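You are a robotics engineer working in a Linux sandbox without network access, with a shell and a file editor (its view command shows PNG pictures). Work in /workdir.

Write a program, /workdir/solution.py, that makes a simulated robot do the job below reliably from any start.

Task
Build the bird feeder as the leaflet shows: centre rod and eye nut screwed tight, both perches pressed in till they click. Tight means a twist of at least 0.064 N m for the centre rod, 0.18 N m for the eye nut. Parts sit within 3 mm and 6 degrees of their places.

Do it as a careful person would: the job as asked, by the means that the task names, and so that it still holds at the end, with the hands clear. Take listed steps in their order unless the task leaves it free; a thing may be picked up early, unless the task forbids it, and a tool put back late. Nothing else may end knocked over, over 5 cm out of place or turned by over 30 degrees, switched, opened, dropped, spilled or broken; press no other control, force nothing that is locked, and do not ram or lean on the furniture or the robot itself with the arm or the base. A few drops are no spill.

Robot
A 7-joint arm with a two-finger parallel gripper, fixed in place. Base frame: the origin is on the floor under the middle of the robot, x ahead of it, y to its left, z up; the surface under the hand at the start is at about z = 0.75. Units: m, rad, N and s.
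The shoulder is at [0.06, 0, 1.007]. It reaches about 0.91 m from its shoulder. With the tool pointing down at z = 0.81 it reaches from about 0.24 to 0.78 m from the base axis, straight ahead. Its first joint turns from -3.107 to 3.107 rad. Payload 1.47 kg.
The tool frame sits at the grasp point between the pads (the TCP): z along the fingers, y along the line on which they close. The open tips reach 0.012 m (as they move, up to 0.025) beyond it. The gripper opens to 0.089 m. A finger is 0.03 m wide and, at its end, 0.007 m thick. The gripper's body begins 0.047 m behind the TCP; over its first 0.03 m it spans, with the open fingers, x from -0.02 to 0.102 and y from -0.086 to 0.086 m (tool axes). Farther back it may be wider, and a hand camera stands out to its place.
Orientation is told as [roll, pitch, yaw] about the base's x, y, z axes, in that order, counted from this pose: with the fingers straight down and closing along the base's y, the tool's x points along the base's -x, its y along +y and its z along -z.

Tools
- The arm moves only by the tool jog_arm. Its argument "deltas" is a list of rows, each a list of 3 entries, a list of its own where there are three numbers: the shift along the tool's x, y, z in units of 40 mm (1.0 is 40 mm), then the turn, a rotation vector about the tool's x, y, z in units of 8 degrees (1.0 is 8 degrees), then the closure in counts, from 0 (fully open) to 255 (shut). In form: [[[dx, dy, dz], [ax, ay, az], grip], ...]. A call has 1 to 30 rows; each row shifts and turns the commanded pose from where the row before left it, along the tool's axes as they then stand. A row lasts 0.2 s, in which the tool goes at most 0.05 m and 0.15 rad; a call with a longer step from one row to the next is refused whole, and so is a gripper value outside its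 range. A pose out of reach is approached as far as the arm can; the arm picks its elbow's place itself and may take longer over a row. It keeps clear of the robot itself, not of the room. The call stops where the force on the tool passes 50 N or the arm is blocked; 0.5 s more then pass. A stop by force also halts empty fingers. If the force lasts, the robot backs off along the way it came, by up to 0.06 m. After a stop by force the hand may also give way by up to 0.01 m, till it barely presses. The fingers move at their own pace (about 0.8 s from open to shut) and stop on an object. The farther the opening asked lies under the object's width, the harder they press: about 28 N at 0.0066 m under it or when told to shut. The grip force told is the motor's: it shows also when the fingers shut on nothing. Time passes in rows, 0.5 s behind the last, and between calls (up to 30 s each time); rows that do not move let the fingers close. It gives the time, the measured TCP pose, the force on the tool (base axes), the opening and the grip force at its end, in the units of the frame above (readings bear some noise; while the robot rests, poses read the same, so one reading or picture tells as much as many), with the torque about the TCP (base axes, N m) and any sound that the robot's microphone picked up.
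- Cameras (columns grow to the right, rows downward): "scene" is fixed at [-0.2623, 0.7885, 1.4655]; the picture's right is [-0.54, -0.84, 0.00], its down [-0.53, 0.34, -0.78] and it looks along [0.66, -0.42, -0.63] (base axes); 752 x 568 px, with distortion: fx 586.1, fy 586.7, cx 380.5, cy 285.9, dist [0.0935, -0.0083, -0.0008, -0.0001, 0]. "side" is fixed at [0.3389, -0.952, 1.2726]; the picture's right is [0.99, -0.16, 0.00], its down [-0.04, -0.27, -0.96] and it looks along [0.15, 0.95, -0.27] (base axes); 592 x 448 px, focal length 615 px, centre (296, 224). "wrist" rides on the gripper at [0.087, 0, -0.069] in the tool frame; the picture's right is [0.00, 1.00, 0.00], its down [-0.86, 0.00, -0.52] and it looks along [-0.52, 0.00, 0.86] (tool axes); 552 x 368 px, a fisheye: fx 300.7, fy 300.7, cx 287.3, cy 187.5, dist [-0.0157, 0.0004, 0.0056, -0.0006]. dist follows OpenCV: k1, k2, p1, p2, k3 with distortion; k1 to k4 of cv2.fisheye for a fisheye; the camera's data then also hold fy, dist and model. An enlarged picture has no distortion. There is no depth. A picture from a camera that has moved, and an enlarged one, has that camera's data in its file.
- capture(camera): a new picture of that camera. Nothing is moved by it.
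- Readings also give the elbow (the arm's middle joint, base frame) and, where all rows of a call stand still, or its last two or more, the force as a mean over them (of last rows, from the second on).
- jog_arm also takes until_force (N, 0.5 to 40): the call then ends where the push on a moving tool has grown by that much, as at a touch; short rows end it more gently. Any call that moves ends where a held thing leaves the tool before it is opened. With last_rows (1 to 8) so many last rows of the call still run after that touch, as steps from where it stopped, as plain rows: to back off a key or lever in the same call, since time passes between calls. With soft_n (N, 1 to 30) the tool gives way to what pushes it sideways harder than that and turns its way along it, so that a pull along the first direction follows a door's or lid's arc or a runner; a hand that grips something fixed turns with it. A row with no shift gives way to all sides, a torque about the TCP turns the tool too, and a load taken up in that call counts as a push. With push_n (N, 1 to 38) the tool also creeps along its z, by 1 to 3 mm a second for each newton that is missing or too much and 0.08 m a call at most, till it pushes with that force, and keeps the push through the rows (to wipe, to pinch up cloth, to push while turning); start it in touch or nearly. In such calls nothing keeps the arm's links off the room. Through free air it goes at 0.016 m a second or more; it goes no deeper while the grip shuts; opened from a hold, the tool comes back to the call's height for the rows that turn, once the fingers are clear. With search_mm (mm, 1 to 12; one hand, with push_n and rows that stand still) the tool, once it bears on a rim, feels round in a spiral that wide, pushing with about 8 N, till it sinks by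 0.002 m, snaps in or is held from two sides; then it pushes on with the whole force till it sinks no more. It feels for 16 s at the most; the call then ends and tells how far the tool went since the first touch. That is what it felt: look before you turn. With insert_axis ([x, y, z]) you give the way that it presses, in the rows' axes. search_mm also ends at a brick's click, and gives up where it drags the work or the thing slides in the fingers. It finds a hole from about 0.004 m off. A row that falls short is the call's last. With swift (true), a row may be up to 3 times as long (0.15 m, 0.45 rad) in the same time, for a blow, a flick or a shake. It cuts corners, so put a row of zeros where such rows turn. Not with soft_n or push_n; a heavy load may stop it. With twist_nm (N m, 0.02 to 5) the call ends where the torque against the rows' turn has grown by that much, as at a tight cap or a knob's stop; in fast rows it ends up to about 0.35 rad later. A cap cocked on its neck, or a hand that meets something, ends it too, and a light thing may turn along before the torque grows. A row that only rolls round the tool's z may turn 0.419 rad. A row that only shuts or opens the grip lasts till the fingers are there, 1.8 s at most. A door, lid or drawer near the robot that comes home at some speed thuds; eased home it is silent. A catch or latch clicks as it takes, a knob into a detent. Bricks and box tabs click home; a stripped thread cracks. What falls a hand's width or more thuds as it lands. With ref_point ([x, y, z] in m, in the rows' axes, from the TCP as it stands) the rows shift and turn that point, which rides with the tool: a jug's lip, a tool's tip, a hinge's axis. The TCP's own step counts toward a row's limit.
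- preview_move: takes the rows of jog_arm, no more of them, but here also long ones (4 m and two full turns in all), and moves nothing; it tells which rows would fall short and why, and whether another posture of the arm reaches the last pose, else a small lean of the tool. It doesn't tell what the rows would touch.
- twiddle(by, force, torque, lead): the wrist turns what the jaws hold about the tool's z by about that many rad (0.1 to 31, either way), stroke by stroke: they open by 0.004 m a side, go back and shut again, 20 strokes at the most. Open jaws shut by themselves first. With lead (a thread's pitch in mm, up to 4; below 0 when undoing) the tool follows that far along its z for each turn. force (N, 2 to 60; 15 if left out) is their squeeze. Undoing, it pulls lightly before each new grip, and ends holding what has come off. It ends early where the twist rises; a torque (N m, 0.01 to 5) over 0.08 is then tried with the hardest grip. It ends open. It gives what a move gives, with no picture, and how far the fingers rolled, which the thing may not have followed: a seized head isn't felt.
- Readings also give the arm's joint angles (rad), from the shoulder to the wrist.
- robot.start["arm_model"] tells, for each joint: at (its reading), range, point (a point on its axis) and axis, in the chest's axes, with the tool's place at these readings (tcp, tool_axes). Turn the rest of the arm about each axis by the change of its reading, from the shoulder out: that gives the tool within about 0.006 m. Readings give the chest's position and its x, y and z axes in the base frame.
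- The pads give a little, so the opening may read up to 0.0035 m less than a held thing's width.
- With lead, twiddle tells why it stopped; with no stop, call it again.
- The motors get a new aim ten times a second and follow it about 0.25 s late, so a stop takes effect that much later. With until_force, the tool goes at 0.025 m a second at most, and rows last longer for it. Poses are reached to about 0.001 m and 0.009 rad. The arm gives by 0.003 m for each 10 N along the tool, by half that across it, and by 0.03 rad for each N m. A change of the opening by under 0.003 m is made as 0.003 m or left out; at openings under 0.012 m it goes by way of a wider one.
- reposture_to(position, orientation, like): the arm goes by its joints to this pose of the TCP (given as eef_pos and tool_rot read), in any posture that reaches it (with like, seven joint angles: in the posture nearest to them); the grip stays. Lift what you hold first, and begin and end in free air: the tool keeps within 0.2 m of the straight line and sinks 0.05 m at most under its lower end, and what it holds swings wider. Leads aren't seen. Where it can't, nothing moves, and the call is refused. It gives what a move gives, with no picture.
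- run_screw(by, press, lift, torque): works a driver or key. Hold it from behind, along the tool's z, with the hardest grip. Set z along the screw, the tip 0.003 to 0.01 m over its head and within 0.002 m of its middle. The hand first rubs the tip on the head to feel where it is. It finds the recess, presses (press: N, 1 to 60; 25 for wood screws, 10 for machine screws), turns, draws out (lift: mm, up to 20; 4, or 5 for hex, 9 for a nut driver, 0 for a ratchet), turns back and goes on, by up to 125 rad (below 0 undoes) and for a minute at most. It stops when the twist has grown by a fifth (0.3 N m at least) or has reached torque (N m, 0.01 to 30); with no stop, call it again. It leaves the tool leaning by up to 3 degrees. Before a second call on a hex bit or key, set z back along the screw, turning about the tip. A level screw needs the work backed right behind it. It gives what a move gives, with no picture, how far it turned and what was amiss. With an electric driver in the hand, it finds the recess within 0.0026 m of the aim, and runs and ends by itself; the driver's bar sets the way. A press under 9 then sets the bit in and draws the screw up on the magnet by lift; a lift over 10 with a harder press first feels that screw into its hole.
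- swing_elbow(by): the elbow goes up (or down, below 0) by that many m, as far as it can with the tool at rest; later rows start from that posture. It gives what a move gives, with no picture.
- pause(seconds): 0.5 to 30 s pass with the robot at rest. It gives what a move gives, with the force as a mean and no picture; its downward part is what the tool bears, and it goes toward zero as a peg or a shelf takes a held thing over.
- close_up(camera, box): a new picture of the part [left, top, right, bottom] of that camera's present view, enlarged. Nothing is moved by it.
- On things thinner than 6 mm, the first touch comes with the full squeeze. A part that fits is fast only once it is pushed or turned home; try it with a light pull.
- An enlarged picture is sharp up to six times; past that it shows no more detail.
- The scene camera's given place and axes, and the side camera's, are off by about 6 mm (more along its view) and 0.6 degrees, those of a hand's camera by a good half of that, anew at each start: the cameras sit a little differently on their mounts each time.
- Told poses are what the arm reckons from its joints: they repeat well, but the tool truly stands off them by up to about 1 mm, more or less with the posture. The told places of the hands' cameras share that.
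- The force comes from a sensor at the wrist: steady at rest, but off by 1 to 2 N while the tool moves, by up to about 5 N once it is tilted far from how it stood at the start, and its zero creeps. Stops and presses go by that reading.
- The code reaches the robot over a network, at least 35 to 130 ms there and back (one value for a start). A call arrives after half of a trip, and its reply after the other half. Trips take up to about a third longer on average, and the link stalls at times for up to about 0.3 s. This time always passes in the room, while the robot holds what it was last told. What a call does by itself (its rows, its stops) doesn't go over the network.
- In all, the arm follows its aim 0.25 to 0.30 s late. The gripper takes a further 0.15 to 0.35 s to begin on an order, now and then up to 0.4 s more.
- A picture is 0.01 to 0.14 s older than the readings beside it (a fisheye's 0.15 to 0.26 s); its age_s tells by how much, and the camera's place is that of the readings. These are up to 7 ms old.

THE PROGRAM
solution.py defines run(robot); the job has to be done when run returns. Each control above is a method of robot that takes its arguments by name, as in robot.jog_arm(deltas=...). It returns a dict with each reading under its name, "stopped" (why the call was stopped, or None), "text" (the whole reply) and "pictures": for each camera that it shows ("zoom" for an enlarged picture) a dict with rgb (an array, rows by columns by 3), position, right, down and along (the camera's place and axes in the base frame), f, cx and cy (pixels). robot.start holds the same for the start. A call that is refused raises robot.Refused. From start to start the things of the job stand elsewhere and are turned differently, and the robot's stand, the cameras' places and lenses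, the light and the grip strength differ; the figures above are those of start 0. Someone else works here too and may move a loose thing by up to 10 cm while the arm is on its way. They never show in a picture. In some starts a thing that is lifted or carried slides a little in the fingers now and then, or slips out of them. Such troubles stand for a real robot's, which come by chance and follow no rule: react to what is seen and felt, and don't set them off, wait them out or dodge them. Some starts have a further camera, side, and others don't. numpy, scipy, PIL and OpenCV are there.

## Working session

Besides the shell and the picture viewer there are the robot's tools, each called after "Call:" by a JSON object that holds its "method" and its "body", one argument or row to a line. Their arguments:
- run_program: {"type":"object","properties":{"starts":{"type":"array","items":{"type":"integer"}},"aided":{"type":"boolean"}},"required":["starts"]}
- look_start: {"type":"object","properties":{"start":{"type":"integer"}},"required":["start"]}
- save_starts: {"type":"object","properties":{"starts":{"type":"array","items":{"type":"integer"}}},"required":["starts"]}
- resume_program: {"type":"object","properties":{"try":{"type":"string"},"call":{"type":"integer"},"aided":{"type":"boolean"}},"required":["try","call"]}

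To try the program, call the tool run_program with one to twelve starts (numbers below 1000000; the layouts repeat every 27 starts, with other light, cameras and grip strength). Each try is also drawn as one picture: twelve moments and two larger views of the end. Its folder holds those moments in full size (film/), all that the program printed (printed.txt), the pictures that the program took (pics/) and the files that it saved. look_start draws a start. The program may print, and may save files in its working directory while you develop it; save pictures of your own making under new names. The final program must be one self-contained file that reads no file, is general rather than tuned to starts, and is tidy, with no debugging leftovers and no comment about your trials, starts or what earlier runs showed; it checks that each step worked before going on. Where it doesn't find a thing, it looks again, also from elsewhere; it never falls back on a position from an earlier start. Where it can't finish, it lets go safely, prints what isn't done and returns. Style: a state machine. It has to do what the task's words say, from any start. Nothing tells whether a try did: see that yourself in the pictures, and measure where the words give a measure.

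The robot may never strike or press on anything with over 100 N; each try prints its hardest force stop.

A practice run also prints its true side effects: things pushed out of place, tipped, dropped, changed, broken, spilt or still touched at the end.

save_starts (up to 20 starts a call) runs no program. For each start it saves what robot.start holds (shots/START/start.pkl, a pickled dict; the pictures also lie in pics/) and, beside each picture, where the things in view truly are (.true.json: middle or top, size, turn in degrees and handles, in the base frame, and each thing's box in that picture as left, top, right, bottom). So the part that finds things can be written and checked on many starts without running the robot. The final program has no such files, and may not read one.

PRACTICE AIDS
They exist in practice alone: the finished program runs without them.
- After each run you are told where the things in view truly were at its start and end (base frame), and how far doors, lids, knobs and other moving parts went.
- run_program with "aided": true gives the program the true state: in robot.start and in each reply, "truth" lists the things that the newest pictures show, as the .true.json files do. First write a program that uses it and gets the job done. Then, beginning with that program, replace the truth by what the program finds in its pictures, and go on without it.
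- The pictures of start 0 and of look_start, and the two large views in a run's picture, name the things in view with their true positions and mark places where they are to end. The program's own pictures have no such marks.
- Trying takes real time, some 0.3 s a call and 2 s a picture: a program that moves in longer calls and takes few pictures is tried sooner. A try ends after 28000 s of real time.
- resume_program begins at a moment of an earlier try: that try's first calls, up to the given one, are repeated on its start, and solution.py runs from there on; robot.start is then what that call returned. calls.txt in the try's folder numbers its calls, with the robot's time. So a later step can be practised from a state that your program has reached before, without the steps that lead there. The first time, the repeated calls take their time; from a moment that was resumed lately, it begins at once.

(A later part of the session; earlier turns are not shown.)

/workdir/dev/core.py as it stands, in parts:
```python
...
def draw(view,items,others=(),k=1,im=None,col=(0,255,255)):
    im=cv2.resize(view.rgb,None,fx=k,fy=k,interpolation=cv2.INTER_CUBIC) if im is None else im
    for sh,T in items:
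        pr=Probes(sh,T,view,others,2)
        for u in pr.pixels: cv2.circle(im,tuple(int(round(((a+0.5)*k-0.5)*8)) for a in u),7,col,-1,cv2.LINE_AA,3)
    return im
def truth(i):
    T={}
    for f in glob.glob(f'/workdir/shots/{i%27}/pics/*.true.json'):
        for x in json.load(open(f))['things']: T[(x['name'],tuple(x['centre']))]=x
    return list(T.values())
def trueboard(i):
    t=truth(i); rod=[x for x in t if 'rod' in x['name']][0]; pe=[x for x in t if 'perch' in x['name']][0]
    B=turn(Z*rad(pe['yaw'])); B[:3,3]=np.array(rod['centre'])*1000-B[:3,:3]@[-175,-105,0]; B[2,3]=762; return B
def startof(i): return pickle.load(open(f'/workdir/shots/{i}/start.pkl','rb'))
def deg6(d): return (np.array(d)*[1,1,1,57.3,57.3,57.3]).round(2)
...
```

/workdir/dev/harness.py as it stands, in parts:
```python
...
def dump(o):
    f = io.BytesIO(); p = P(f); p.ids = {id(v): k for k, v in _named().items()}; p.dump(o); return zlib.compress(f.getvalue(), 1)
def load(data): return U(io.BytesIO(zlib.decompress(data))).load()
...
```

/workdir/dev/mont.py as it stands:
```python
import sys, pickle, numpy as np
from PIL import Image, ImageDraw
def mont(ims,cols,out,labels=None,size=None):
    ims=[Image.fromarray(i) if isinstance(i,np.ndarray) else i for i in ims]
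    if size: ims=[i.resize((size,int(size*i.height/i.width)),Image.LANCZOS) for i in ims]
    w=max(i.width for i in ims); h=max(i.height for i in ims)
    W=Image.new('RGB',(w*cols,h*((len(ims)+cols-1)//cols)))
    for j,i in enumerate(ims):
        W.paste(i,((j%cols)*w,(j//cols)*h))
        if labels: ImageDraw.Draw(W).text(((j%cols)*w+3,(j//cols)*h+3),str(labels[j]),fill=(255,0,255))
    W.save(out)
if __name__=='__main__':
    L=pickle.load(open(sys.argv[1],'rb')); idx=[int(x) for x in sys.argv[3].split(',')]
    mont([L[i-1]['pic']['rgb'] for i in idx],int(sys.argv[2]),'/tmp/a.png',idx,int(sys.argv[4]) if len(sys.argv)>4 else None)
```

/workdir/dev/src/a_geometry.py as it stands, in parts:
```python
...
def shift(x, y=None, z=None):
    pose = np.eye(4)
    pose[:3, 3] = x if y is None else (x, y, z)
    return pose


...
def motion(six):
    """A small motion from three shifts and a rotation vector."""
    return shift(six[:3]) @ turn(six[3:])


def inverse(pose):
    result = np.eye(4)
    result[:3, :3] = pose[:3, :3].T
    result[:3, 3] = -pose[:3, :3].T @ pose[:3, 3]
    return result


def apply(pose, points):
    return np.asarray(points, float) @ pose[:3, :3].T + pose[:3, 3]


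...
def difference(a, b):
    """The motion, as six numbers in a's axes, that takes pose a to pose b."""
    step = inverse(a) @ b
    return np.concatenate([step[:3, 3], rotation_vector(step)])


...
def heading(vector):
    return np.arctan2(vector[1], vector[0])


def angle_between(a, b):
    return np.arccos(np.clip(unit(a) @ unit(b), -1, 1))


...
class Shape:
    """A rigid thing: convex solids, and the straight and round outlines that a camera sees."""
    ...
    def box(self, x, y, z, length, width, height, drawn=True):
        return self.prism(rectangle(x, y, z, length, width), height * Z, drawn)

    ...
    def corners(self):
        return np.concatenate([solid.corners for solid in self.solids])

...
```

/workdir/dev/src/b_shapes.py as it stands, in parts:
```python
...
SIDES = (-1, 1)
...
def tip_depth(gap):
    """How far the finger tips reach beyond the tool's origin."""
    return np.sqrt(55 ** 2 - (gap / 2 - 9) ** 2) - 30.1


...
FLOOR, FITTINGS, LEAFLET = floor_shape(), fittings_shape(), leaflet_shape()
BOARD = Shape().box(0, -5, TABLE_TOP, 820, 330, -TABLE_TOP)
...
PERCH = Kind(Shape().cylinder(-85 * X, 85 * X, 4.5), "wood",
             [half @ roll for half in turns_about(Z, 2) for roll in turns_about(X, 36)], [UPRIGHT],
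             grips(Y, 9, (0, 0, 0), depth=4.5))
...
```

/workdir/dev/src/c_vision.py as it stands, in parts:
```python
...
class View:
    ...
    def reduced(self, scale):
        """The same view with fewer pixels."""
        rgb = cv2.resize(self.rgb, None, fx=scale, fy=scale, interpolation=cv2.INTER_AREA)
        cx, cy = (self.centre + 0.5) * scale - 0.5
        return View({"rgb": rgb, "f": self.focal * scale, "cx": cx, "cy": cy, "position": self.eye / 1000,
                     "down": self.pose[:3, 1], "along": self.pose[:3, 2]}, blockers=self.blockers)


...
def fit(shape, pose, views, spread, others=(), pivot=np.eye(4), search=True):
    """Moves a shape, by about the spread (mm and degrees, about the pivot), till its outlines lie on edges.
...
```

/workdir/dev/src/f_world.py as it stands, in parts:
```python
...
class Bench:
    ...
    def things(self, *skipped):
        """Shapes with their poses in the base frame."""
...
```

```bash
cd /workdir/dev; for s in 2 4 7 10 13 8 9 12; do echo == $s; grep -E "miss|touch|SETBACK|Error" ../runs/021_start$s/trace.txt | sed 's/the push.*grown//' | cut -c1-260; done
cat > t11.py <<'EOF'
from core import *
from PIL import Image
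b=load(open(sorted(glob.glob('/workdir/runs/021_start4/ck_*_survey.bin'))[0],'rb').read())[0]
ims=[Image.fromarray(v.rgb) for v,_,_ in b.fingers]+[Image.fromarray(v.rgb) for v,t in b.cal if t[2]==175][:3]
mont(ims,3,'/tmp/a.png',[str(i.size) for i in ims],520)
EOF
python t11.py
```

```text
== 2
    miss 0.16 [-0.33  2.04  9.26  0.22  0.26 -0.31] [333.58 389.18 761.5 ]
    touch stopped in row 10: the force on the tool changed by as much as was asked; the commanded pose now lies on the row's line, as far along as the tool got 761.80 [-0.2  -0.09  0.34] 761.90 [-0.07 -0.08  0.2 ] 0.00
    touch stopped in row 10: the force on the tool changed by as much as was asked; the commanded pose now lies on the row's line, as far along as the tool got 761.90 [ 0.07 -0.06 -0.05] 761.90 [-0.05 -0.05  0.2 ] 0.00
== 4
    miss 0.21 [ 1.28  1.73 -1.37  0.32 -0.01  0.  ] [473.28 386.9  763.23]
    touch stopped in row 11: the force on the tool changed by as much as was asked; the commanded pose now lies on the row's line, as far along as the tool got 761.90 [ 0.13 -0.17  0.2 ] 761.90 [ 0.18 -0.29  0.36] 0.00
    touch stopped in row 11: the force on the tool changed by as much as was asked; the commanded pose now lies on the row's line, as far along as the tool got 762.00 [ 0.24 -0.05  0.3 ] 762.00 [ 0.   -0.14  0.39] 0.00
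== 7
    miss 0.70 [ 3.16  3.14 -2.67 -0.02 -0.15  0.16] [438.1  283.75 761.7 ]
    touch stopped in row 10: the force on the tool changed by as much as was asked; the commanded pose now lies on the row's line, as far along as the tool got 761.80 [-0.13 -0.17  0.1 ] 761.80 [-0.12 -0.16  0.06] 0.00
    touch stopped in row 10: the force on the tool changed by as much as was asked; the commanded pose now lies on the row's line, as far along as the tool got 761.70 [-0.06 -0.21  0.04] 761.70 [-0.1  -0.19  0.34] 0.00
== 10
    miss 0.25 [-1.42 -0.29 -2.55  0.15  0.17 -0.01] [402.28 318.58 763.34]
    touch stopped in row 12: the force on the tool changed by as much as was asked; the commanded pose now lies on the row's line, as far along as the tool got 762.20 [-0.35  0.37 -0.17] 762.20 [-0.23  0.29 -0.06] 0.00
    touch stopped in row 13: the force on the tool changed by as much as was asked; the commanded pose now lies on the row's line, as far along as the tool got 762.20 [0.26 0.11 0.63] 762.20 [0.08 0.19 0.74] 0.00
== 13
    miss 1.52 [ 1.17 -3.01 -5.44  0.18  0.03 -0.  ] [331.06 388.   762.99]
    touch stopped in row 12: the force on the tool changed by as much as was asked; the commanded pose now lies on the row's line, as far along as the tool got 762.90 [-0.15  0.03  0.76] 762.90 [-0.04  0.12  0.32] 0.00
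    touch stopped in row 12: the force on the tool changed by as much as was asked; the commanded pose now lies on the row's line, as far along as the tool got 762.60 [-0.01 -0.24  0.2 ] 762.60 [ 0.04 -0.21  0.33] 0.00
== 8
    miss 0.22 [-0.44 -2.01 -2.86  0.03  0.07  0.08] [472.85 318.82 762.11]
    touch stopped in row 11: the force on the tool changed by as much as was asked; the commanded pose now lies on the row's line, as far along as the tool got 762.80 [-0.01  0.05 -0.09] 762.80 [ 0.01 -0.11  0.31] 0.00
    touch stopped in row 10: the force on the tool changed by as much as was asked; the commanded pose now lies on the row's line, as far along as the tool got 762.60 [-0.07 -0.04  0.26] 762.60 [-0.23  0.    0.46] 0.00
== 9
    miss 0.19 [ 1.48 -2.19 -6.45  0.15  0.07  0.45] [332.26 461.   762.22]
    touch stopped in row 12: the force on the tool changed by as much as was asked; the commanded pose now lies on the row's line, as far along as the tool got 761.90 [ 0.01 -0.03  0.22] 761.90 [-0.07 -0.15  0.49] 0.00
    touch stopped in row 12: the force on the tool changed by as much as was asked; the commanded pose now lies on the row's line, as far along as the tool got 762.10 [-0.09 -0.37  0.96] 762.10 [-0.09 -0.1   0.27] 0.00
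== 12
    miss 0.14 [-0.54 -0.7   7.08  0.19  0.11  0.38] [459.47 -60.56 761.18]
    touch stopped in row 9: the force on the tool changed by as much as was asked; the commanded pose now lies on the row's line, as far along as the tool got 761.60 [ 0.06 -0.08  0.13] 761.60 [-0.03 -0.07  0.15] 0.00
    touch stopped in row 11: the force on the tool changed by as much as was asked; the commanded pose now lies on the row's line, as far along as the tool got 761.60 [-0.16 -0.23  0.59] 761.70 [-0.09  0.01  0.4 ] 0.00
```

View /tmp/a.png

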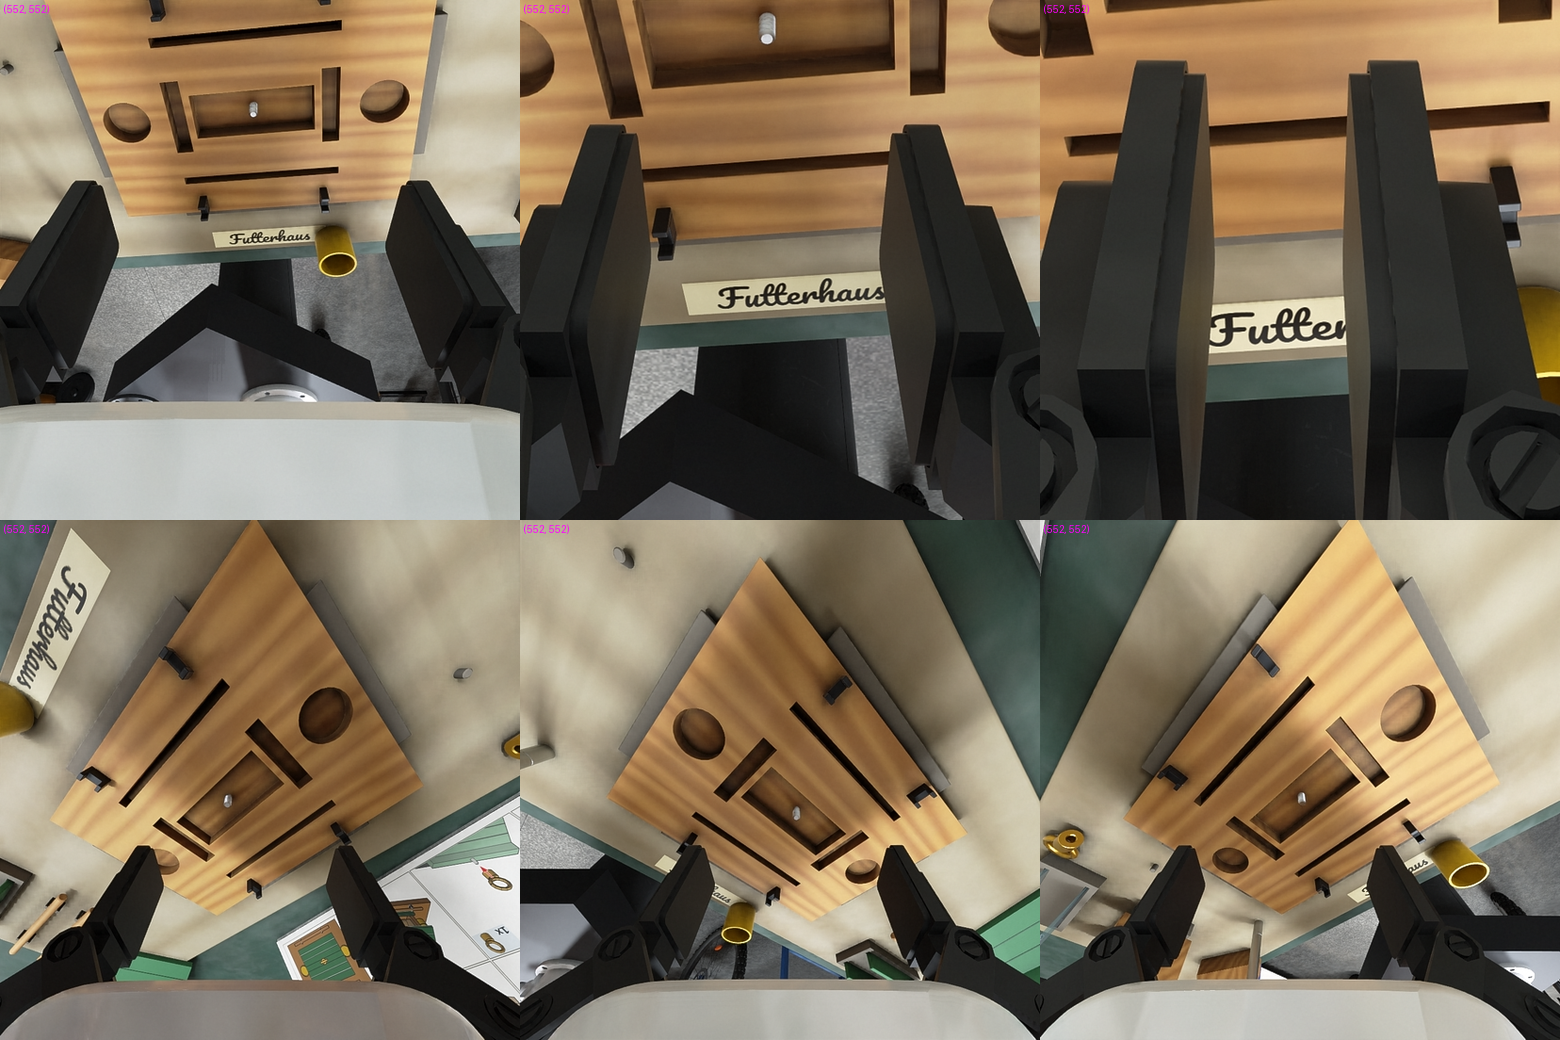

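```bash
cd /workdir/dev; cat > t12.py <<'EOF'
from core import *
from PIL import Image
def solve(sights,start,height=None,loss='cauchy'):
    spread = np.array([30, 30, 30, 0.002, 0.002, 0.1, 4, 4, 8, 0.008, 0.008, 0.008])
    start=start.copy()
    if height is not None: start[2,3]=height; spread[2]=0.1
    marks = FLOOR.corners[FLOOR.corners[:, 2] > 1]
    def misses(guess):
        errors=[]
        for view,seen in sights:
            expected = apply(inverse(view.told @ motion(guess[6:])) @ start @ motion(guess[:6]), marks)
            found = apply(seen, marks)
            errors.append(((expected[:, :2] / expected[:, 2:] - found[:, :2] / found[:, 2:])*found[:,2:]).ravel() / 0.3)
        return np.concatenate([*errors, guess / spread])
    best = least_squares(misses, np.zeros(12), x_scale=spread, loss=loss).x
    return start@motion(best[:6]),motion(best[6:]),np.abs(misses(best)[:-12]).reshape(len(sights),-1).mean(1)*0.3
def pads(gap):
    sh=Shape()
    for side in SIDES:
        sh.box(0,side*(gap/2+1.5+2.4),tip_depth(gap)-39,32,4.8,39)
    return sh
R={}
for s in [2,4,7,10,13,8,9,12]:
    b=load(open(sorted(glob.glob(f'/workdir/runs/021_start{s}/ck_*_survey.bin'))[0],'rb').read())[0]
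    board=b.bench.board; h=np.mean([p[2,3]-42.3 for p,_ in b.touch])
    sights=[];sh=[]
    for v,t in b.cal:
        seen=fit(FLOOR,board,[v],(5,5,5,1,1,1.5)); sights.append((v,inverse(v.pose)@seen.pose)); sh.append(seen.share)
    B,C,res=solve(sights,board,h); R[s]=(b,B,C)
    print(s,[t[2] for _,t in b.cal],np.round(sh,2),res.round(2))
    tip=apply(inverse(b.eyes.mount),(0,0,20))
    def at_tip(C2): return (apply(b.eyes.mount@C2@inverse(C),tip)-(0,0,20)).round(1)
    far=[x for x,(_,t) in zip(sights,b.cal) if t[2]==330]
    for name,sub,hh in (('far',far,None),('far+h',far,h),('all',sights,None),('6+h',[sights[i] for i in (0,1,3,4,5,6) if i<len(sights)],h)):
        B2,C2,_=solve(sub,board,hh); print('   ',name,at_tip(C2),deg6(difference(B,B2))[:3],end='')
    print()
pickle.dump({s:(B,C) for s,(b,B,C) in R.items()},open('/tmp/cal.pkl','wb'))
EOF
python t12.py
```

```text
2 [330, 175, 330, 175, 330, 175, 330, 175, 330, 450] [0.98 0.96 0.97 0.96 0.98 0.97 0.96 0.96 0.98 0.98] [0.09 0.12 0.09 0.16 0.25 0.11 0.14 0.08 0.1  0.13]
    far [0.1 0.2 0.3] [ 0.07 -0.01 -0.29]    far+h [ 0.1  0.2 -0. ] [ 0.09 -0.    0.01]    all [ 0.  -0.   0.4] [-0.01 -0.   -0.39]    6+h [-0.1  0.   0. ] [-0.04 -0.03  0.01]
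4 [330, 175, 330, 175, 330, 175, 330, 175, 330, 450] [0.98 0.95 0.98 0.95 0.98 0.95 0.97 0.97 0.99 0.99] [0.2  0.09 0.35 0.1  0.13 0.25 0.23 0.21 0.14 0.16]
    far [ 0.3  0.2 -1. ] [-0.17  0.03  1.06]    far+h [0.3 0.3 0.1] [-0.2  -0.02  0.02]    all [-0.   0.  -1.1] [-0.04  0.03  1.08]    6+h [ 0.  -0.1  0.1] [ 0.12  0.04 -0.02]
7 [330, 175, 330, 175, 330, 175, 330, 175, 330, 450] [0.98 0.95 0.97 0.93 0.97 0.95 0.96 0.96 0.98 0.99] [0.48 0.08 0.17 0.17 0.06 0.07 0.1  0.17 0.19 0.04]
    far [ 0.1  0.1 -1.6] [0.25 0.02 1.42]    far+h [-0.  -0.  -0.2] [ 0.17 -0.    0.02]    all [-0.   0.  -0.8] [0.03 0.01 0.81]    6+h [-0.1  0.   0. ] [ 0.02 -0.05 -0.04]
10 [330, 175, 330, 175, 330, 175, 330, 175, 330, 450] [0.98 0.97 0.98 0.96 0.98 0.96 0.97 0.97 0.99 0.99] [0.09 0.08 0.39 0.29 0.13 0.26 0.21 0.36 0.07 0.26]
    far [ 0.2  0.1 -1. ] [-0.14  0.09  0.91]    far+h [ 0.1  0.2 -0.1] [-0.16  0.07  0.02]    all [-0.   0.  -0.7] [-0.02  0.03  0.73]    6+h [ 0.1 -0.3  0.1] [ 0.12 -0.02 -0.01]
13 [330, 175, 330, 175, 330, 175, 330, 175, 330, 450] [0.97 0.96 0.96 0.95 0.97 0.95 0.95 0.95 0.98 0.98] [0.15 0.12 0.25 0.29 0.06 0.23 0.27 0.15 0.05 0.18]
    far [-0.1 -0.1 -0.8] [-0.09 -0.07  0.68]    far+h [-0.  -0.1 -0. ] [-0.1  -0.08  0.  ]    all [-0.1 -0.  -0.8] [0.01 0.02 0.8 ]    6+h [-0.1 -0.2 -0. ] [ 0.11  0.09 -0.01]
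8 [330, 175, 330, 175, 330, 175, 330, 175, 330, 450] [0.97 0.93 0.96 0.94 0.97 0.94 0.96 0.96 0.98 0.98] [0.13 0.16 0.23 0.2  0.19 0.23 0.1  0.12 0.09 0.29]
    far [0.  0.1 0.6] [ 0.02 -0.13 -0.55]    far+h [ 0.   0.3 -0. ] [ 0.05 -0.13 -0.01]    all [ 0.  -0.   0.6] [ 0.   -0.02 -0.54]    6+h [-0.1 -0.   0. ] [-0.12  0.03  0.01]
9 [330, 175, 330, 175, 330, 175, 330, 175, 330, 450] [0.95 0.94 0.94 0.91 0.95 0.92 0.92 0.92 0.95 0.95] [0.36 0.09 0.07 0.22 0.1  0.2  0.17 0.08 0.07 0.06]
    far [-0.3  0.2 -0.7] [0.12 0.12 0.55]    far+h [-0.2  0.1 -0.1] [0.08 0.06 0.01]    all [-0.  -0.  -0.3] [0.01 0.   0.3 ]    6+h [-0.1  0.1  0.1] [ 0.09  0.05 -0.01]
12 [330, 175, 330, 175, 330, 175, 330, 175, 330, 450] [0.95 0.96 0.97 0.96 0.97 0.92 0.95 0.95 0.97 0.98] [0.05 0.15 0.11 0.08 0.16 0.1  0.15 0.09 0.1  0.13]
    far [0.  0.2 0.3] [ 0.02  0.01 -0.35]    far+h [ 0.   0.1 -0.1] [-0.    0.01  0.01]    all [ 0.  -0.   0.5] [ 0.01 -0.   -0.51]    6+h [ 0.1  0.  -0. ] [-0.03  0.    0.04]
```

```bash
cd /workdir/dev; cat > t13.py <<'EOF'
from core import *
from PIL import Image
def trace(*a): pass
fs=[f for st in ('tilt_in','slide_in','lower') for f in glob.glob(f'/workdir/runs/020_start11/ck_*_{st}.bin')]
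fs.sort()
b=load(open(fs[3],'rb').read())[0]
print([ (t['name'],t['centre'],t['yaw'],t.get('tilt')) for t in b.truth if 'floor' in t['name'] or 'gable' in t['name']]); print(b.truth[0])
ims=[]
for f in [fs[i] for i in (0,1,3,4)]:
    b=load(open(f,'rb').read())[0]
    pose=b.arm.pose@b.pilot.held
    for v in [b.views[0]]+b.views[2:]:
        print(f[-20:],v.size,round(v.focal))
        im=draw(v,[(b.part.shape,pose)],b.bench.things(b.part,BOARD))
        im=draw(v,[(FLOOR,b.bench.board)],b.bench.things(b.part,BOARD,FLOOR),im=im,col=(255,0,255))
        ims.append(Image.fromarray(im))
mont(ims[3:],3,'/tmp/a.png',['']*9,520)
EOF
python t13.py
```

```text
[('gable wall', [0.369, 0.36, 0.842], -45.0, 6), ('gable wall', [0.444, 0.279, 0.822], 135.0, 0), ('feeder floor', [0.405, 0.318, 0.778], -45.0, 0)]
{'name': 'seed wedge', 'centre': [0.404, 0.319, 0.786], 'size': [0.088, 0.036, 0.036], 'yaw': -45.0, 'tilt': 0, 'foot_top_z': [0.768, 0.804]}
11/ck_0063_lower.bin [552 552] 649
11/ck_0063_lower.bin [752 567] 3357
11/ck_0063_lower.bin [592 448] 2206
11/ck_0199_lower.bin [552 552] 947
11/ck_0199_lower.bin [752 567] 3004
11/ck_0199_lower.bin [592 448] 1998
/ck_0270_tilt_in.bin [552 552] 671
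/ck_0270_tilt_in.bin [752 567] 3496
/ck_0270_tilt_in.bin [592 448] 2429
/ck_0284_tilt_in.bin [552 552] 671
/ck_0284_tilt_in.bin [752 567] 3496
/ck_0284_tilt_in.bin [592 448] 2429
```

View /tmp/a.png

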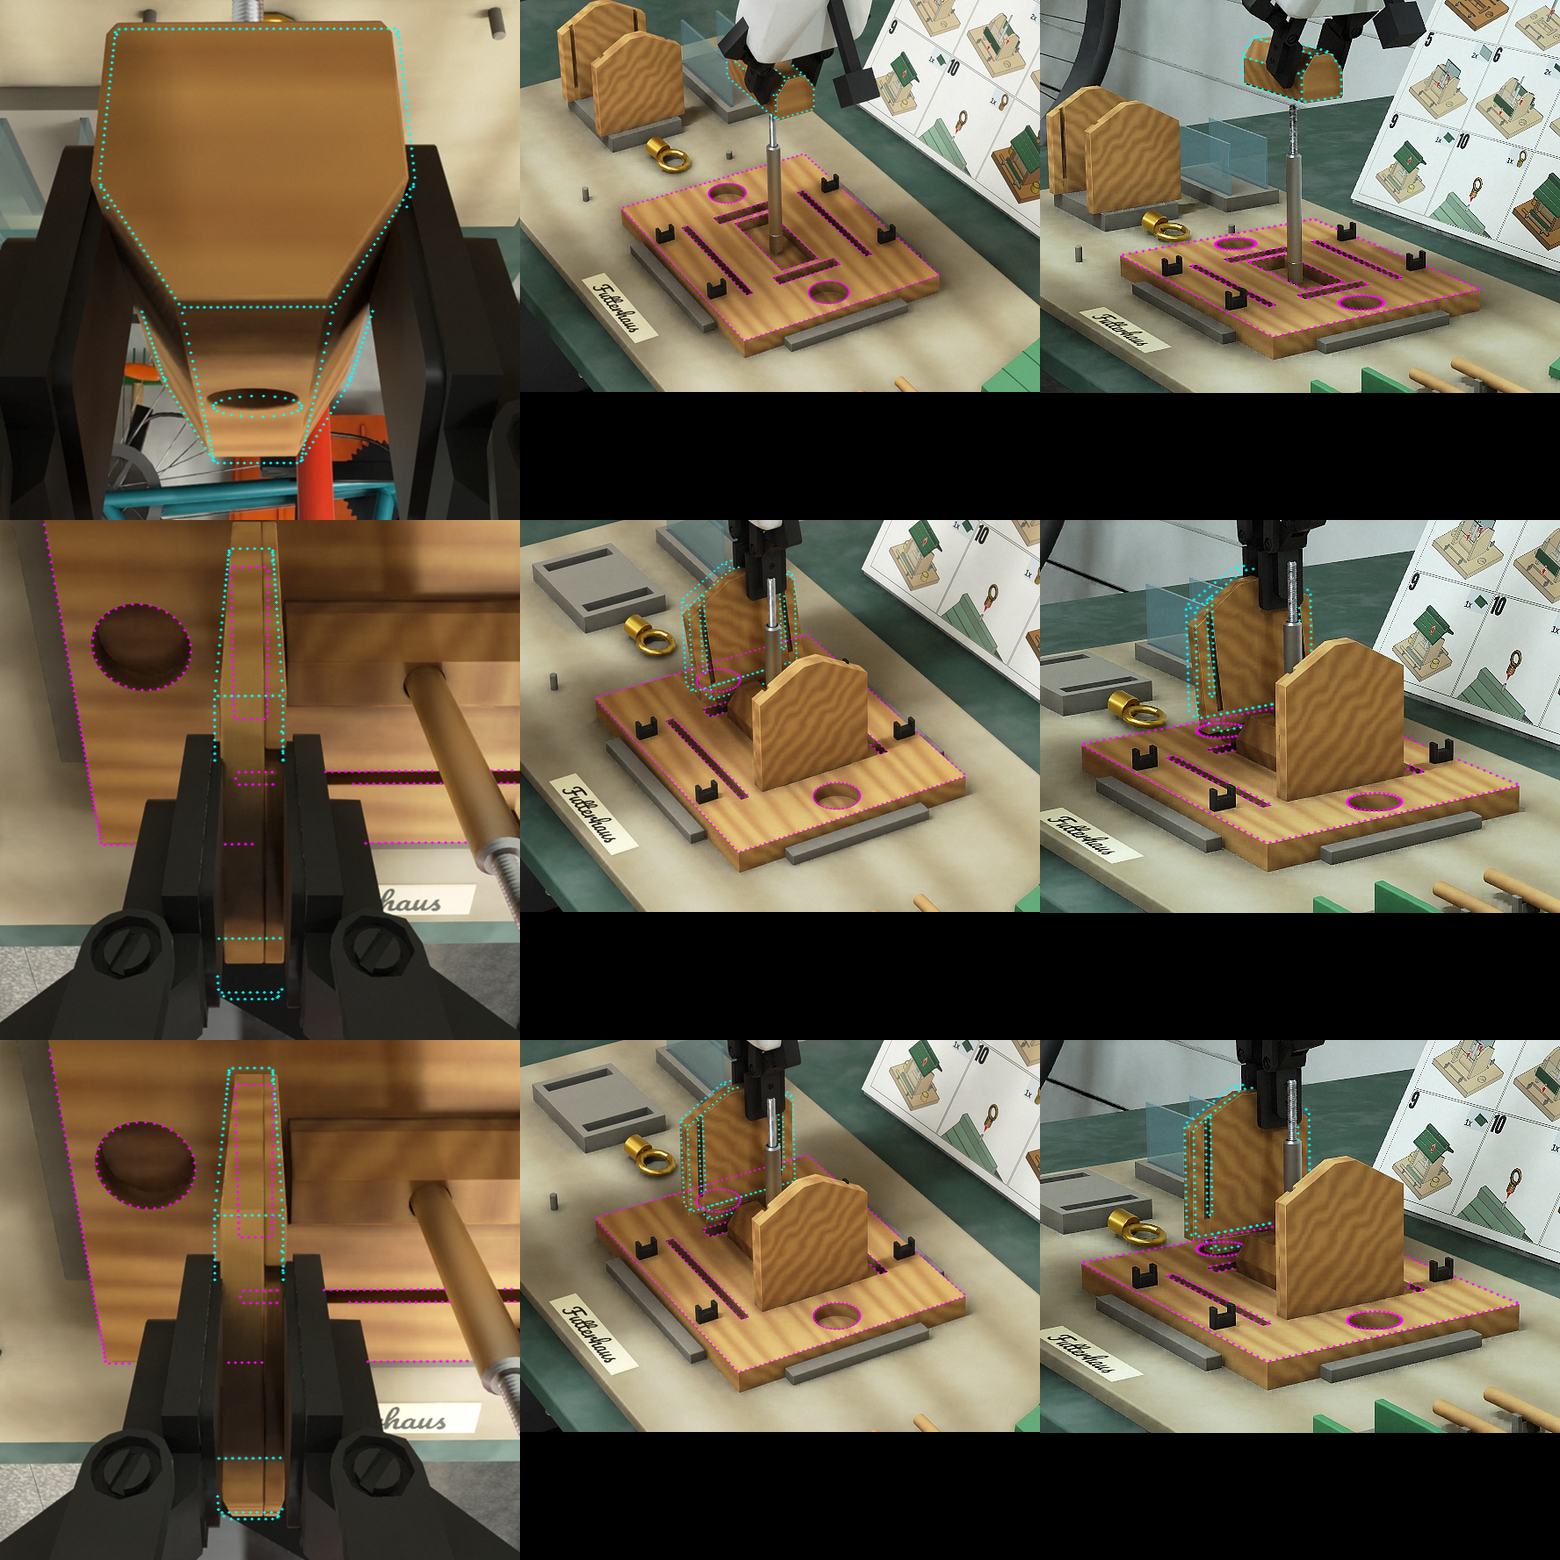

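```bash
cd /workdir/dev; cat > t14.py <<'EOF'
from core import *
from multiprocessing import Pool
def trace(*a): pass
def terr(b,pose):
    c=apply(pose,b.part.shape.centre)
    word={"first gable wall": "gable", "second gable wall": "gable", "first trough board": "trough", "second trough board": "trough"}.get(b.part.name, b.part.name.split()[-1])
    t=min([t for t in b.truth if word in t['name']],key=lambda t:np.linalg.norm(np.array(t['centre'])*1000-c))
    fl=[t for t in b.truth if 'floor' in t['name']]
    off=np.array(fl[0]['centre'])*1000-apply(b.bench.board,(0,0,16)) if fl else 0
    e=(np.array(t['centre'])*1000-off-c)@b.bench.board[:3,:3]
    return np.append(e,0 if b.part.kind is PERCH else t['tilt']-np.degrees(angle_between(pose[:3,2],Z)))
def near(view,point,scale=2.5):
    k=scale*np.linalg.norm(point-view.eye)/view.focal
    return view.reduced(k) if k<0.9 else view
def one(f):
    b=load(open(f,'rb').read())[0]; part=b.part
    pose=b.arm.pose@b.pilot.held; c=apply(pose,part.shape.centre)
    others=b.bench.things(part,BOARD)
    fixed=[]
    for v in b.views[2:]:
        seen=fit(FLOOR,b.bench.board,[v],(1.5,1.5,1.5,.05,.05,.05),[*b.bench.things(part,BOARD,FLOOR),(part.shape,pose)])
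        v.pose=b.bench.board@inverse(seen.pose)@v.pose; fixed.append(near(v,c))
    w=near(b.views[0],c)
    out=[terr(b,pose)]; sh=[]
    pivot=inverse(b.pilot.held)@shift(0,0,10)
    for vs in ([w,fixed[0]],[w]+fixed):
        seen=fit(part.shape,pose,vs,(6,0.6,6,0.3,6,0.3),others,pivot)
        out.append(terr(b,seen.pose)); sh+=[seen.share,seen.length]
    return f,part.name,np.array(out),sh
if __name__=='__main__':
    fs=sorted(f for st in ('tilt_in','slide_in','lower') for f in glob.glob(f'/workdir/runs/020_start*/ck_*_{st}.bin'))
    with Pool(2) as p: R=p.map(one,fs)
    pickle.dump(R,open('/tmp/R.pkl','wb'))
    for w in ('rod','wedge','gable','pane','trough','cup','perch','roof','nut'):
        r=[x for x in R if w in x[1] and abs(x[2][0,3])<90]; E=np.array([x[2] for x in r])
        print(w,len(r),'share',np.percentile([x[3][0] for x in r],[0,50]).round(2),*[f'| mean {np.median(E[:,k],0).round(1)} sd {E[:,k].std(0).round(1)}' for k in range(3)])
    for x in R:
        if np.abs(x[2][1:,:2]).max()>1.8 or np.abs(x[2][1:,2:]).max()>2.8: print(x[0][22:-4],x[1],*x[2].round(1),np.round(x[3],2))
EOF
time OMP_NUM_THREADS=1 python t14.py
```

```text
rod 12 share [0.69 0.81] | mean [ 0.1  0.1  0.1 -0.2] sd [0.7 0.6 0.4 0.1] | mean [-0.2 -0.3 -0.2 -0.5] sd [3.3 0.7 1.4 0.9] | mean [-0.1 -0.  -0.5 -0.3] sd [1.  0.4 0.5 0.5]
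wedge 12 share [0.55 0.81] | mean [-0.3  0.5 -0.8  0.6] sd [1.3 0.7 0.8 0.9] | mean [ 0.3  0.5 -0.6  0.1] sd [0.6 0.6 0.3 0.4] | mean [ 0.4  0.4 -0.6  0.1] sd [0.7 0.6 0.3 0.4]
gable 44 share [0.55 0.81] | mean [ 0.4 -0.7 -0.3 -0.1] sd [0.8 2.9 2.1 4.4] | mean [-0.  -0.  -0.4 -0.2] sd [0.4 1.  0.8 2.2] | mean [-0.1 -0.  -0.3 -0.1] sd [0.5 0.7 0.5 1. ]
pane 14 share [0.63 0.92] | mean [-0.3 -0.3 -0.5 -0.2] sd [0.6 0.6 0.8 0.2] | mean [-0.1 -0.  -0.4 -0.2] sd [1.3 0.7 1.3 0.3] | mean [-0.   0.  -0.4 -0.3] sd [1.5 0.7 1.2 0.3]
trough 14 share [0.79 0.95] | mean [ 0.2 -0.3 -0.1  1.3] sd [1.2 1.  0.9 0.9] | mean [-0.2  0.1  1.3  0.4] sd [1.9 0.6 2.8 1.1] | mean [-0.4  0.1  0.8  0.3] sd [2.2 0.6 2.1 1.6]
cup 17 share [0.59 0.78] | mean [ 0.6 -1.  -0.9  0.8] sd [1.4 0.5 1.  1.1] | mean [ 0.4 -0.2 -0.3 -0.6] sd [1.3 0.5 0.8 1.2] | mean [ 0.4 -0.2 -0.4 -0.5] sd [1.2 0.5 0.7 1.2]
perch 23 share [0.71 0.78] | mean [ -0.7  -0.8 -10.1   0. ] sd [0.7 1.  6.1 0. ] | mean [-1.1 -0.8 -7.4  0. ] sd [1.4 0.9 4.7 0. ] | mean [-0.7 -1.  -8.3  0. ] sd [1.6 1.  5.  0. ]
roof 3 share [0.85 0.88] | mean [-0.3 -0.2 -1.1 -0.1] sd [0.8 0.5 0.4 0.4] | mean [-0.2 -0.1 -0.8 -0.2] sd [0.5 0.4 0.3 0.3] | mean [-0.1 -0.1 -0.8 -0.2] sd [0.5 0.4 0.3 0.3]
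nut 4 share [0.86 0.9 ] | mean [-0.3  0.3 -0.3  0.1] sd [1.  0.9 0.4 0.4] | mean [-0.2  0.6 -1.  -1.6] sd [0.8 0.5 0.2 1.3] | mean [ 0.1  0.6 -0.7 -0.2] sd [0.6 0.5 0.2 1.1]
t10/ck_0065_lower centre rod [ 0.1  0.2  0.3 -0.1] [-3.   0.   0.3 -2.3] [-1.2 -0.   0.8 -0.5] [  0.86 109.77   0.84 167.21]
t10/ck_0329_tilt_in first trough board [ 0.4 -1.8  1.7  0.9] [ 1.  -0.8  4.1 -0.1] [ 0.4 -0.8  3.5 -3.7] [ 0.98 84.    0.95 92.  ]
t10/ck_0368_tilt_in second trough board [ 0.2 -0.6  1.7 -0.3] [ 2.   0.2  6.9 -1.4] [ 1.9 -0.1 -1.  -0.4] [  0.98  82.     0.84 118.  ]
t10/ck_0493_lower first perch [ -0.2  -1.6 -10.6   0. ] [-2.1 -1.5 -8.1  0. ] [-1.9 -1.2 -8.9  0. ] [  0.79 138.64   0.69 172.44]
t10/ck_0506_lower first perch [ -2.   -1.5 -11.8   0. ] [ -4.   -1.2 -10.2   0. ] [ -4.   -1.2 -10.1   0. ] [  0.78 133.85   0.68 173.45]
t10/ck_0520_lower first perch [ -1.4  -2.5 -10.3   0. ] [-3.  -2.2 -7.4  0. ] [ -1.5  -2.5 -10.2   0. ] [  0.8  133.66   0.7  177.1 ]
t10/ck_0535_lower first perch [ -0.8  -2.2 -10.4   0. ] [-2.5 -2.2 -7.9  0. ] [-1.  -1.9 -8.3  0. ] [  0.8  145.65   0.67 177.42]
t10/ck_0548_lower first perch [ -0.5  -1.6 -10.1   0. ] [-2.1 -1.3 -8.6  0. ] [-2.1 -1.3 -8.5  0. ] [  0.77 133.97   0.69 172.58]
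t10/ck_0561_lower first perch [ -2.2  -0.8 -10.8   0. ] [-4.  -0.8 -8.   0. ] [ -2.3  -1.1 -10.9   0. ] [  0.78 142.58   0.67 182.11]
t12/ck_0372_tilt_in first trough board [-0.9 -0.5  0.6  1. ] [-0.6  0.6  2.6  0.6] [-3.6  0.6  2.4 -0.6] [ 0.97 79.    0.96 95.  ]
t12/ck_0410_tilt_in second trough board [-0.2 -0.  -0.   0.9] [-0.4  1.1  3.3  0. ] [-4.1  1.1  2.7  0.3] [ 0.97 82.    0.93 88.  ]
t12/ck_0528_lower first perch [ -1.   -0.9 -11.8   0. ] [ -1.8  -0.7 -10.7   0. ] [ -1.8  -0.7 -10.7   0. ] [  0.74 123.24   0.73 153.62]
t12/ck_0541_lower first perch [ -1.1  -2.  -11.8   0. ] [-1.3 -1.7 -9.   0. ] [ -1.9  -1.8 -10.5   0. ] [  0.72 122.2    0.71 161.41]
t12/ck_0554_lower first perch [ -1.4  -2.3 -11.5   0. ] [-1.1 -1.6 -8.8  0. ] [-1.3 -1.6 -8.8  0. ] [  0.75 121.25   0.73 150.84]
t12/ck_0569_lower first perch [ -2.1  -1.4 -12.4   0. ] [-1.6 -0.9 -8.2  0. ] [-6.1 -1.  -8.7  0. ] [  0.74 122.17   0.69 160.22]
t12/ck_0584_lower first perch [ -1.2  -2.5 -11.7   0. ] [-2.  -2.1 -8.7  0. ] [-2.  -2.1 -8.8  0. ] [  0.75 126.26   0.73 156.52]
t12/ck_0599_lower first perch [ -1.7  -2.2 -12.9   0. ] [-3.1 -2.  -9.6  0. ] [ -0.   -2.4 -13.9   0. ] [  0.74 128.23   0.73 152.09]
t13/ck_0336_tilt_in first trough board [ 0.5 -1.3  1.4  2.5] [-5.8  0.8 -0.7  2. ] [-5.5  0.5 -0.2  2.6] [  0.86 231.     0.85 197.  ]
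t13/ck_0375_tilt_in second trough board [ 0.9 -0.8  0.5  3. ] [0.2 0.7 0.1 2.5] [-3.9  0.8 -3.2  2.7] [  0.8  201.     0.73 254.  ]
t13/ck_0424_tilt_in first seed cup [ 1.8 -1.1 -2.5  2.9] [ 2.8 -0.1 -0.3 -3.4] [ 2.8 -0.1 -0.3 -3.4] [  0.64 140.32   0.64 140.32]
t13/ck_0450_tilt_in first seed cup [ 1.5 -1.1 -2.2  2.7] [ 3.  -0.2  0.5 -2.7] [ 3.  -0.2  0.5 -2.7] [  0.64 138.18   0.64 138.18]
t13/ck_0489_tilt_in first seed cup [ 0.6 -0.9 -2.4  2.8] [ 2.4  0.1 -0.2 -0.5] [ 2.4  0.1 -0.2 -0.5] [  0.59 135.88   0.59 135.88]
t14/ck_0462_tilt_in second trough board [ 2.3  0.7 -0.7  0.8] [ 2.9 -0.3 -0.8  0.1] [ 1.3 -0.2 -1.7  0.4] [  0.87 226.     0.85 252.  ]
t14/ck_0522_tilt_in first seed cup [  0.1  -0.7  -1.1 177.8] [ -0.7  -1.2  -4.7 177.6] [ -0.9  -0.9  -1.  177.8] [ 0.72 65.    0.74 84.19]
t2/ck_0066_lower centre rod [ 1.3  0.8  0.2 -0.2] [ 4.7 -1.2 -1.5 -2.7] [ 1.9  0.1 -0.5 -0.9] [  0.69 120.69   0.73 160.45]
t4/ck_0066_lower centre rod [-0.9 -0.8 -0.5 -0.5] [-9.7 -0.6  3.8 -0.7] [-2.3 -0.4 -1.1 -1.9] [  0.75 130.9    0.73 182.44]
t4/ck_0231_tilt_in first gable wall [ 1.2 -3.1 -3.2  6.7] [ 0.4 -3.8 -0.5  5.9] [ 0.3  0.6  0.3 -0.1] [  0.59 218.36   0.71 364.42]
t4/ck_0244_tilt_in first gable wall [ 0.5 -4.5 -3.6  9.8] [-0.5 -1.3 -3.7  1.6] [-0.7  0.5 -0.1 -0.1] [  0.59 218.54   0.66 351.6 ]
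t4/ck_0258_tilt_in first gable wall [-0.  -5.4 -3.  11.7] [-0.6 -1.3 -2.4  2.9] [-0.9 -0.3  0.8  2.5] [  0.57 219.55   0.57 352.57]
t4/ck_0286_tilt_in first gable wall [ 0.3 -6.3 -2.7 11.9] [-0.4 -1.8 -0.2 11.6] [-0.8 -0.3  0.4  1.6] [  0.55 218.26   0.61 351.6 ]
t4/ck_0299_tilt_in first gable wall [ 0.9 -7.4 -2.5 13.9] [-0.3 -3.1  1.5  5.8] [-0.2 -3.   1.5  5.8] [  0.58 219.55   0.54 356.43]
t6/ck_0607_lower eye nut [-1.5 -0.5  0.   0.7] [-1.1  0.5 -0.9 -3.4] [ 0.2  0.5 -0.9  0.3] [ 0.86 42.45  0.86 57.92]
t7/ck_0063_lower centre rod [-0.6 -0.1  0.7 -0.3] [ 1.2 -2.  -0.5 -2. ] [ 0.6 -0.9  0.5 -0.3] [  0.77 115.81   0.78 160.2 ]
t9/ck_0269_slide_in first pane [-0.3  0.9 -0.1 -0.3] [-4.5  1.8 -4.9 -0.9] [ 5.6  1.8 -4.8 -1.2] [  0.63 151.52   0.58 210.86]
t9/ck_0352_tilt_in first trough board [-2.   1.8 -0.4  1.8] [ 1.4 -0.1 -5.6 -0. ] [-0.   0.4  5.3  1.5] [  0.79 113.     0.69 136.  ]
t9/ck_0388_tilt_in second trough board [-0.3  0.4  0.7  1.8] [-1.7 -0.8  4.3  1.2] [-0.3 -0.8  0.4  1.3] [  0.95 127.     0.9  201.  ]
t9/ck_0506_tilt_in second seed cup [  0.4   0.1   0.1 179.9] [  0.4  -0.2   0.  176.8] [ -1.4  -0.5  -0.3 177.8] [ 0.63 64.23  0.68 85.63]
t9/ck_0520_tilt_in second seed cup [ -0.3   0.3   0.3 179.9] [  0.6  -0.4  -0.5 179. ] [  0.6  -0.4  -0.7 179. ] [ 0.68 76.33  0.72 90.96]
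t9/ck_0589_lower second perch [-0.1 -0.3  0.1  0. ] [ 0.2 -2.   5.2  0. ] [ 0.2 -2.   5.1  0. ] [  0.71 137.05   0.68 162.29]
t9/ck_0602_lower second perch [ 0.3 -0.1  6.3  0. ] [-0.2 -0.2  3.5  0. ] [-0.5  0.5 -1.3  0. ] [  0.76 142.4    0.76 164.24]
real	0m18.147s
user	0m32.028s
sys	0m2.222s
```

```bash
cd /workdir/dev; grep -n -A32 "locate first gable" ../runs/020_start4/trace.txt | head -44 | cut -c1-190; python - <<'EOF'
from core import *
for s in range(27):
    st=startof(s); B=trueboard(s); p=st['pictures']
    out=[]
    for c in ('scene','side'):
        e=np.array(p[c]['position'])*1000; d=e-B[:3,3]
        out.append(f"{c} {e.round()} d{np.linalg.norm(d):.0f} el{np.degrees(np.arcsin(d[2]/np.linalg.norm(d))):.0f} az{np.degrees(heading(d)-heading(-B[:3,3])):.0f} f{p[c]['f']:.0f}")
    if s%2==0: print(s,B[:2,3].round(),*out)
EOF
```

```text
85:    [196] t=391 locate first gable wall
86-    0.82
87-    moved [-0.93  0.73  0.11  0.   -0.04  0.  ]
88-    [202] t=400 take first gable wall
89-    plan 0.40 True [ 0. 18. 80.] [ 0.  0. -1.] 0.00
90-    hover 0.83 [ 0.27 -0.16  0.52 -0.05 -0.11 -0.06]
91-    gap 11.90 [ 0.12 -0.07  0.45] [ 0.22 -0.17  0.39  0.11 -0.13  0.13] None
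92-    gripped 0.23 [-0.61  0.03  2.11 -0.24 -0.56  0.1 ] 11.90 TRUE [ 1.6 -1.3  1.3] tilt 1/0
93-    [210] t=411 carry first gable wall
94-    [213] t=417 line_up first gable wall
95-    carried 0.38 [ 0.25  0.45 -0.35 -0.17 -0.79  0.5 ] 11.90 TRUE [ 2.1 -0.5  1.2] tilt 0/0
96-    floor 0.92 598.09 [-0.52  0.54  0.48  0.01  0.02  0.03]
97-    [218] t=418 tilt_in first gable wall
98-    down 12.56 [-0.92  6.89 12.57  0.99  0.03  0.07] [ 0.23  1.56 17.17] 11.90 
99-    SETBACK it does not go in
100-    [224] t=426 recover first gable wall
101-    [225] t=427 carry first gable wall
102-    [226] t=428 line_up first gable wall
103-    carried 0.41 [ 2.49  0.82 -1.36  0.25  1.66 -0.11] 11.90 TRUE [-1.7 -0.7  4.7] tilt 7/0
104-    floor 0.92 593.99 [ 0.1   0.15  0.11 -0.02 -0.01 -0.02]
105-    [231] t=429 tilt_in first gable wall
106-    down 12.08 [-1.07  5.46 12.09  0.61  0.05  0.46] [-0.64  1.26 16.31] 11.90 
107-    SETBACK it does not go in
108-    [237] t=437 recover first gable wall
109-    [238] t=438 carry first gable wall
110-    [239] t=439 line_up first gable wall
111-    carried 0.43 [ 2.74  1.02 -1.37  0.39  2.67 -0.3 ] 11.90 TRUE [-3.8 -0.8  5. ] tilt 10/0
112-    floor 0.92 595.86 [ 0.07  0.09 -0.05  0.02  0.    0.  ]
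113-    [244] t=440 tilt_in first gable wall
114-    down 12.72 [-0.83  1.41 12.72  0.46  0.33  0.21] [0.06 1.02 0.78] 11.90 
115-    SETBACK it does not go in
116-    [250] t=448 recover first gable wall
117-    [252] t=450 carry first gable wall
0 [474. 389.] scene [-262.  788. 1466.] d1094 el40 az292 f586 side [ 339. -952. 1273.] d1441 el21 az45 f615
2 [332. 389.] scene [ 718. -284. 1499.] d1070 el44 az70 f573 side [-568.  645. 1256.] d1058 el28 az295 f591
4 [474. 389.] scene [ 763. -512. 1923.] d1498 el51 az68 f750 side [ 733. -560. 1267.] d1106 el27 az66 f502
6 [368. 425.] scene [ 683. -380. 1419.] d1085 el37 az62 f627 side [-925.  534. 1341.] d1421 el24 az306 f615
8 [474. 319.] scene [ 582. -423. 1520.] d1066 el45 az64 f587 side [ 1348. -1038.  1425.] d1744 el22 az89 f615
10 [403. 319.] scene [-293.  664. 1901.] d1379 el56 az295 f750 side [-413.  562. 1219.] d967 el28 az305 f540
12 [460. -60.] scene [ 200.  506. 1700.] d1126 el56 az-58 f468 side [ 561.  885. 1082.] d1003 el19 az-89 f450
14 [368. 425.] scene [-270.  816. 1388.] d975 el40 az279 f642 side [ 828. -728. 1238.] d1329 el21 az63 f615
16 [403. 389.] scene [ 606. -259. 1640.] d1110 el52 az63 f575 side [ 758. -511. 1116.] d1029 el20 az68 f523
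18 [368. 354.] scene [-324.  738. 1508.] d1087 el43 az287 f584 side [ 314. -630. 1231.] d1091 el25 az43 f594
20 [510.  40.] scene [ 135. -766. 1430.] d1112 el37 az61 f612 side [   5.  848. 1245.] d1069 el27 az297 f581
22 [403. 319.] scene [ 666. -779. 1658.] d1441 el38 az65 f750 side [-833.  557. 1428.] d1424 el28 az311 f615
24 [438. 354.] scene [-399.  612. 1856.] d1402 el51 az304 f750 side [ 826. -461. 1264.] d1033 el29 az77 f536
26 [474. 319.] scene [ 864. -435. 1380.] d1050 el36 az83 f629 side [ 1144. -1191.  1385.] d1765 el21 az80 f615
```

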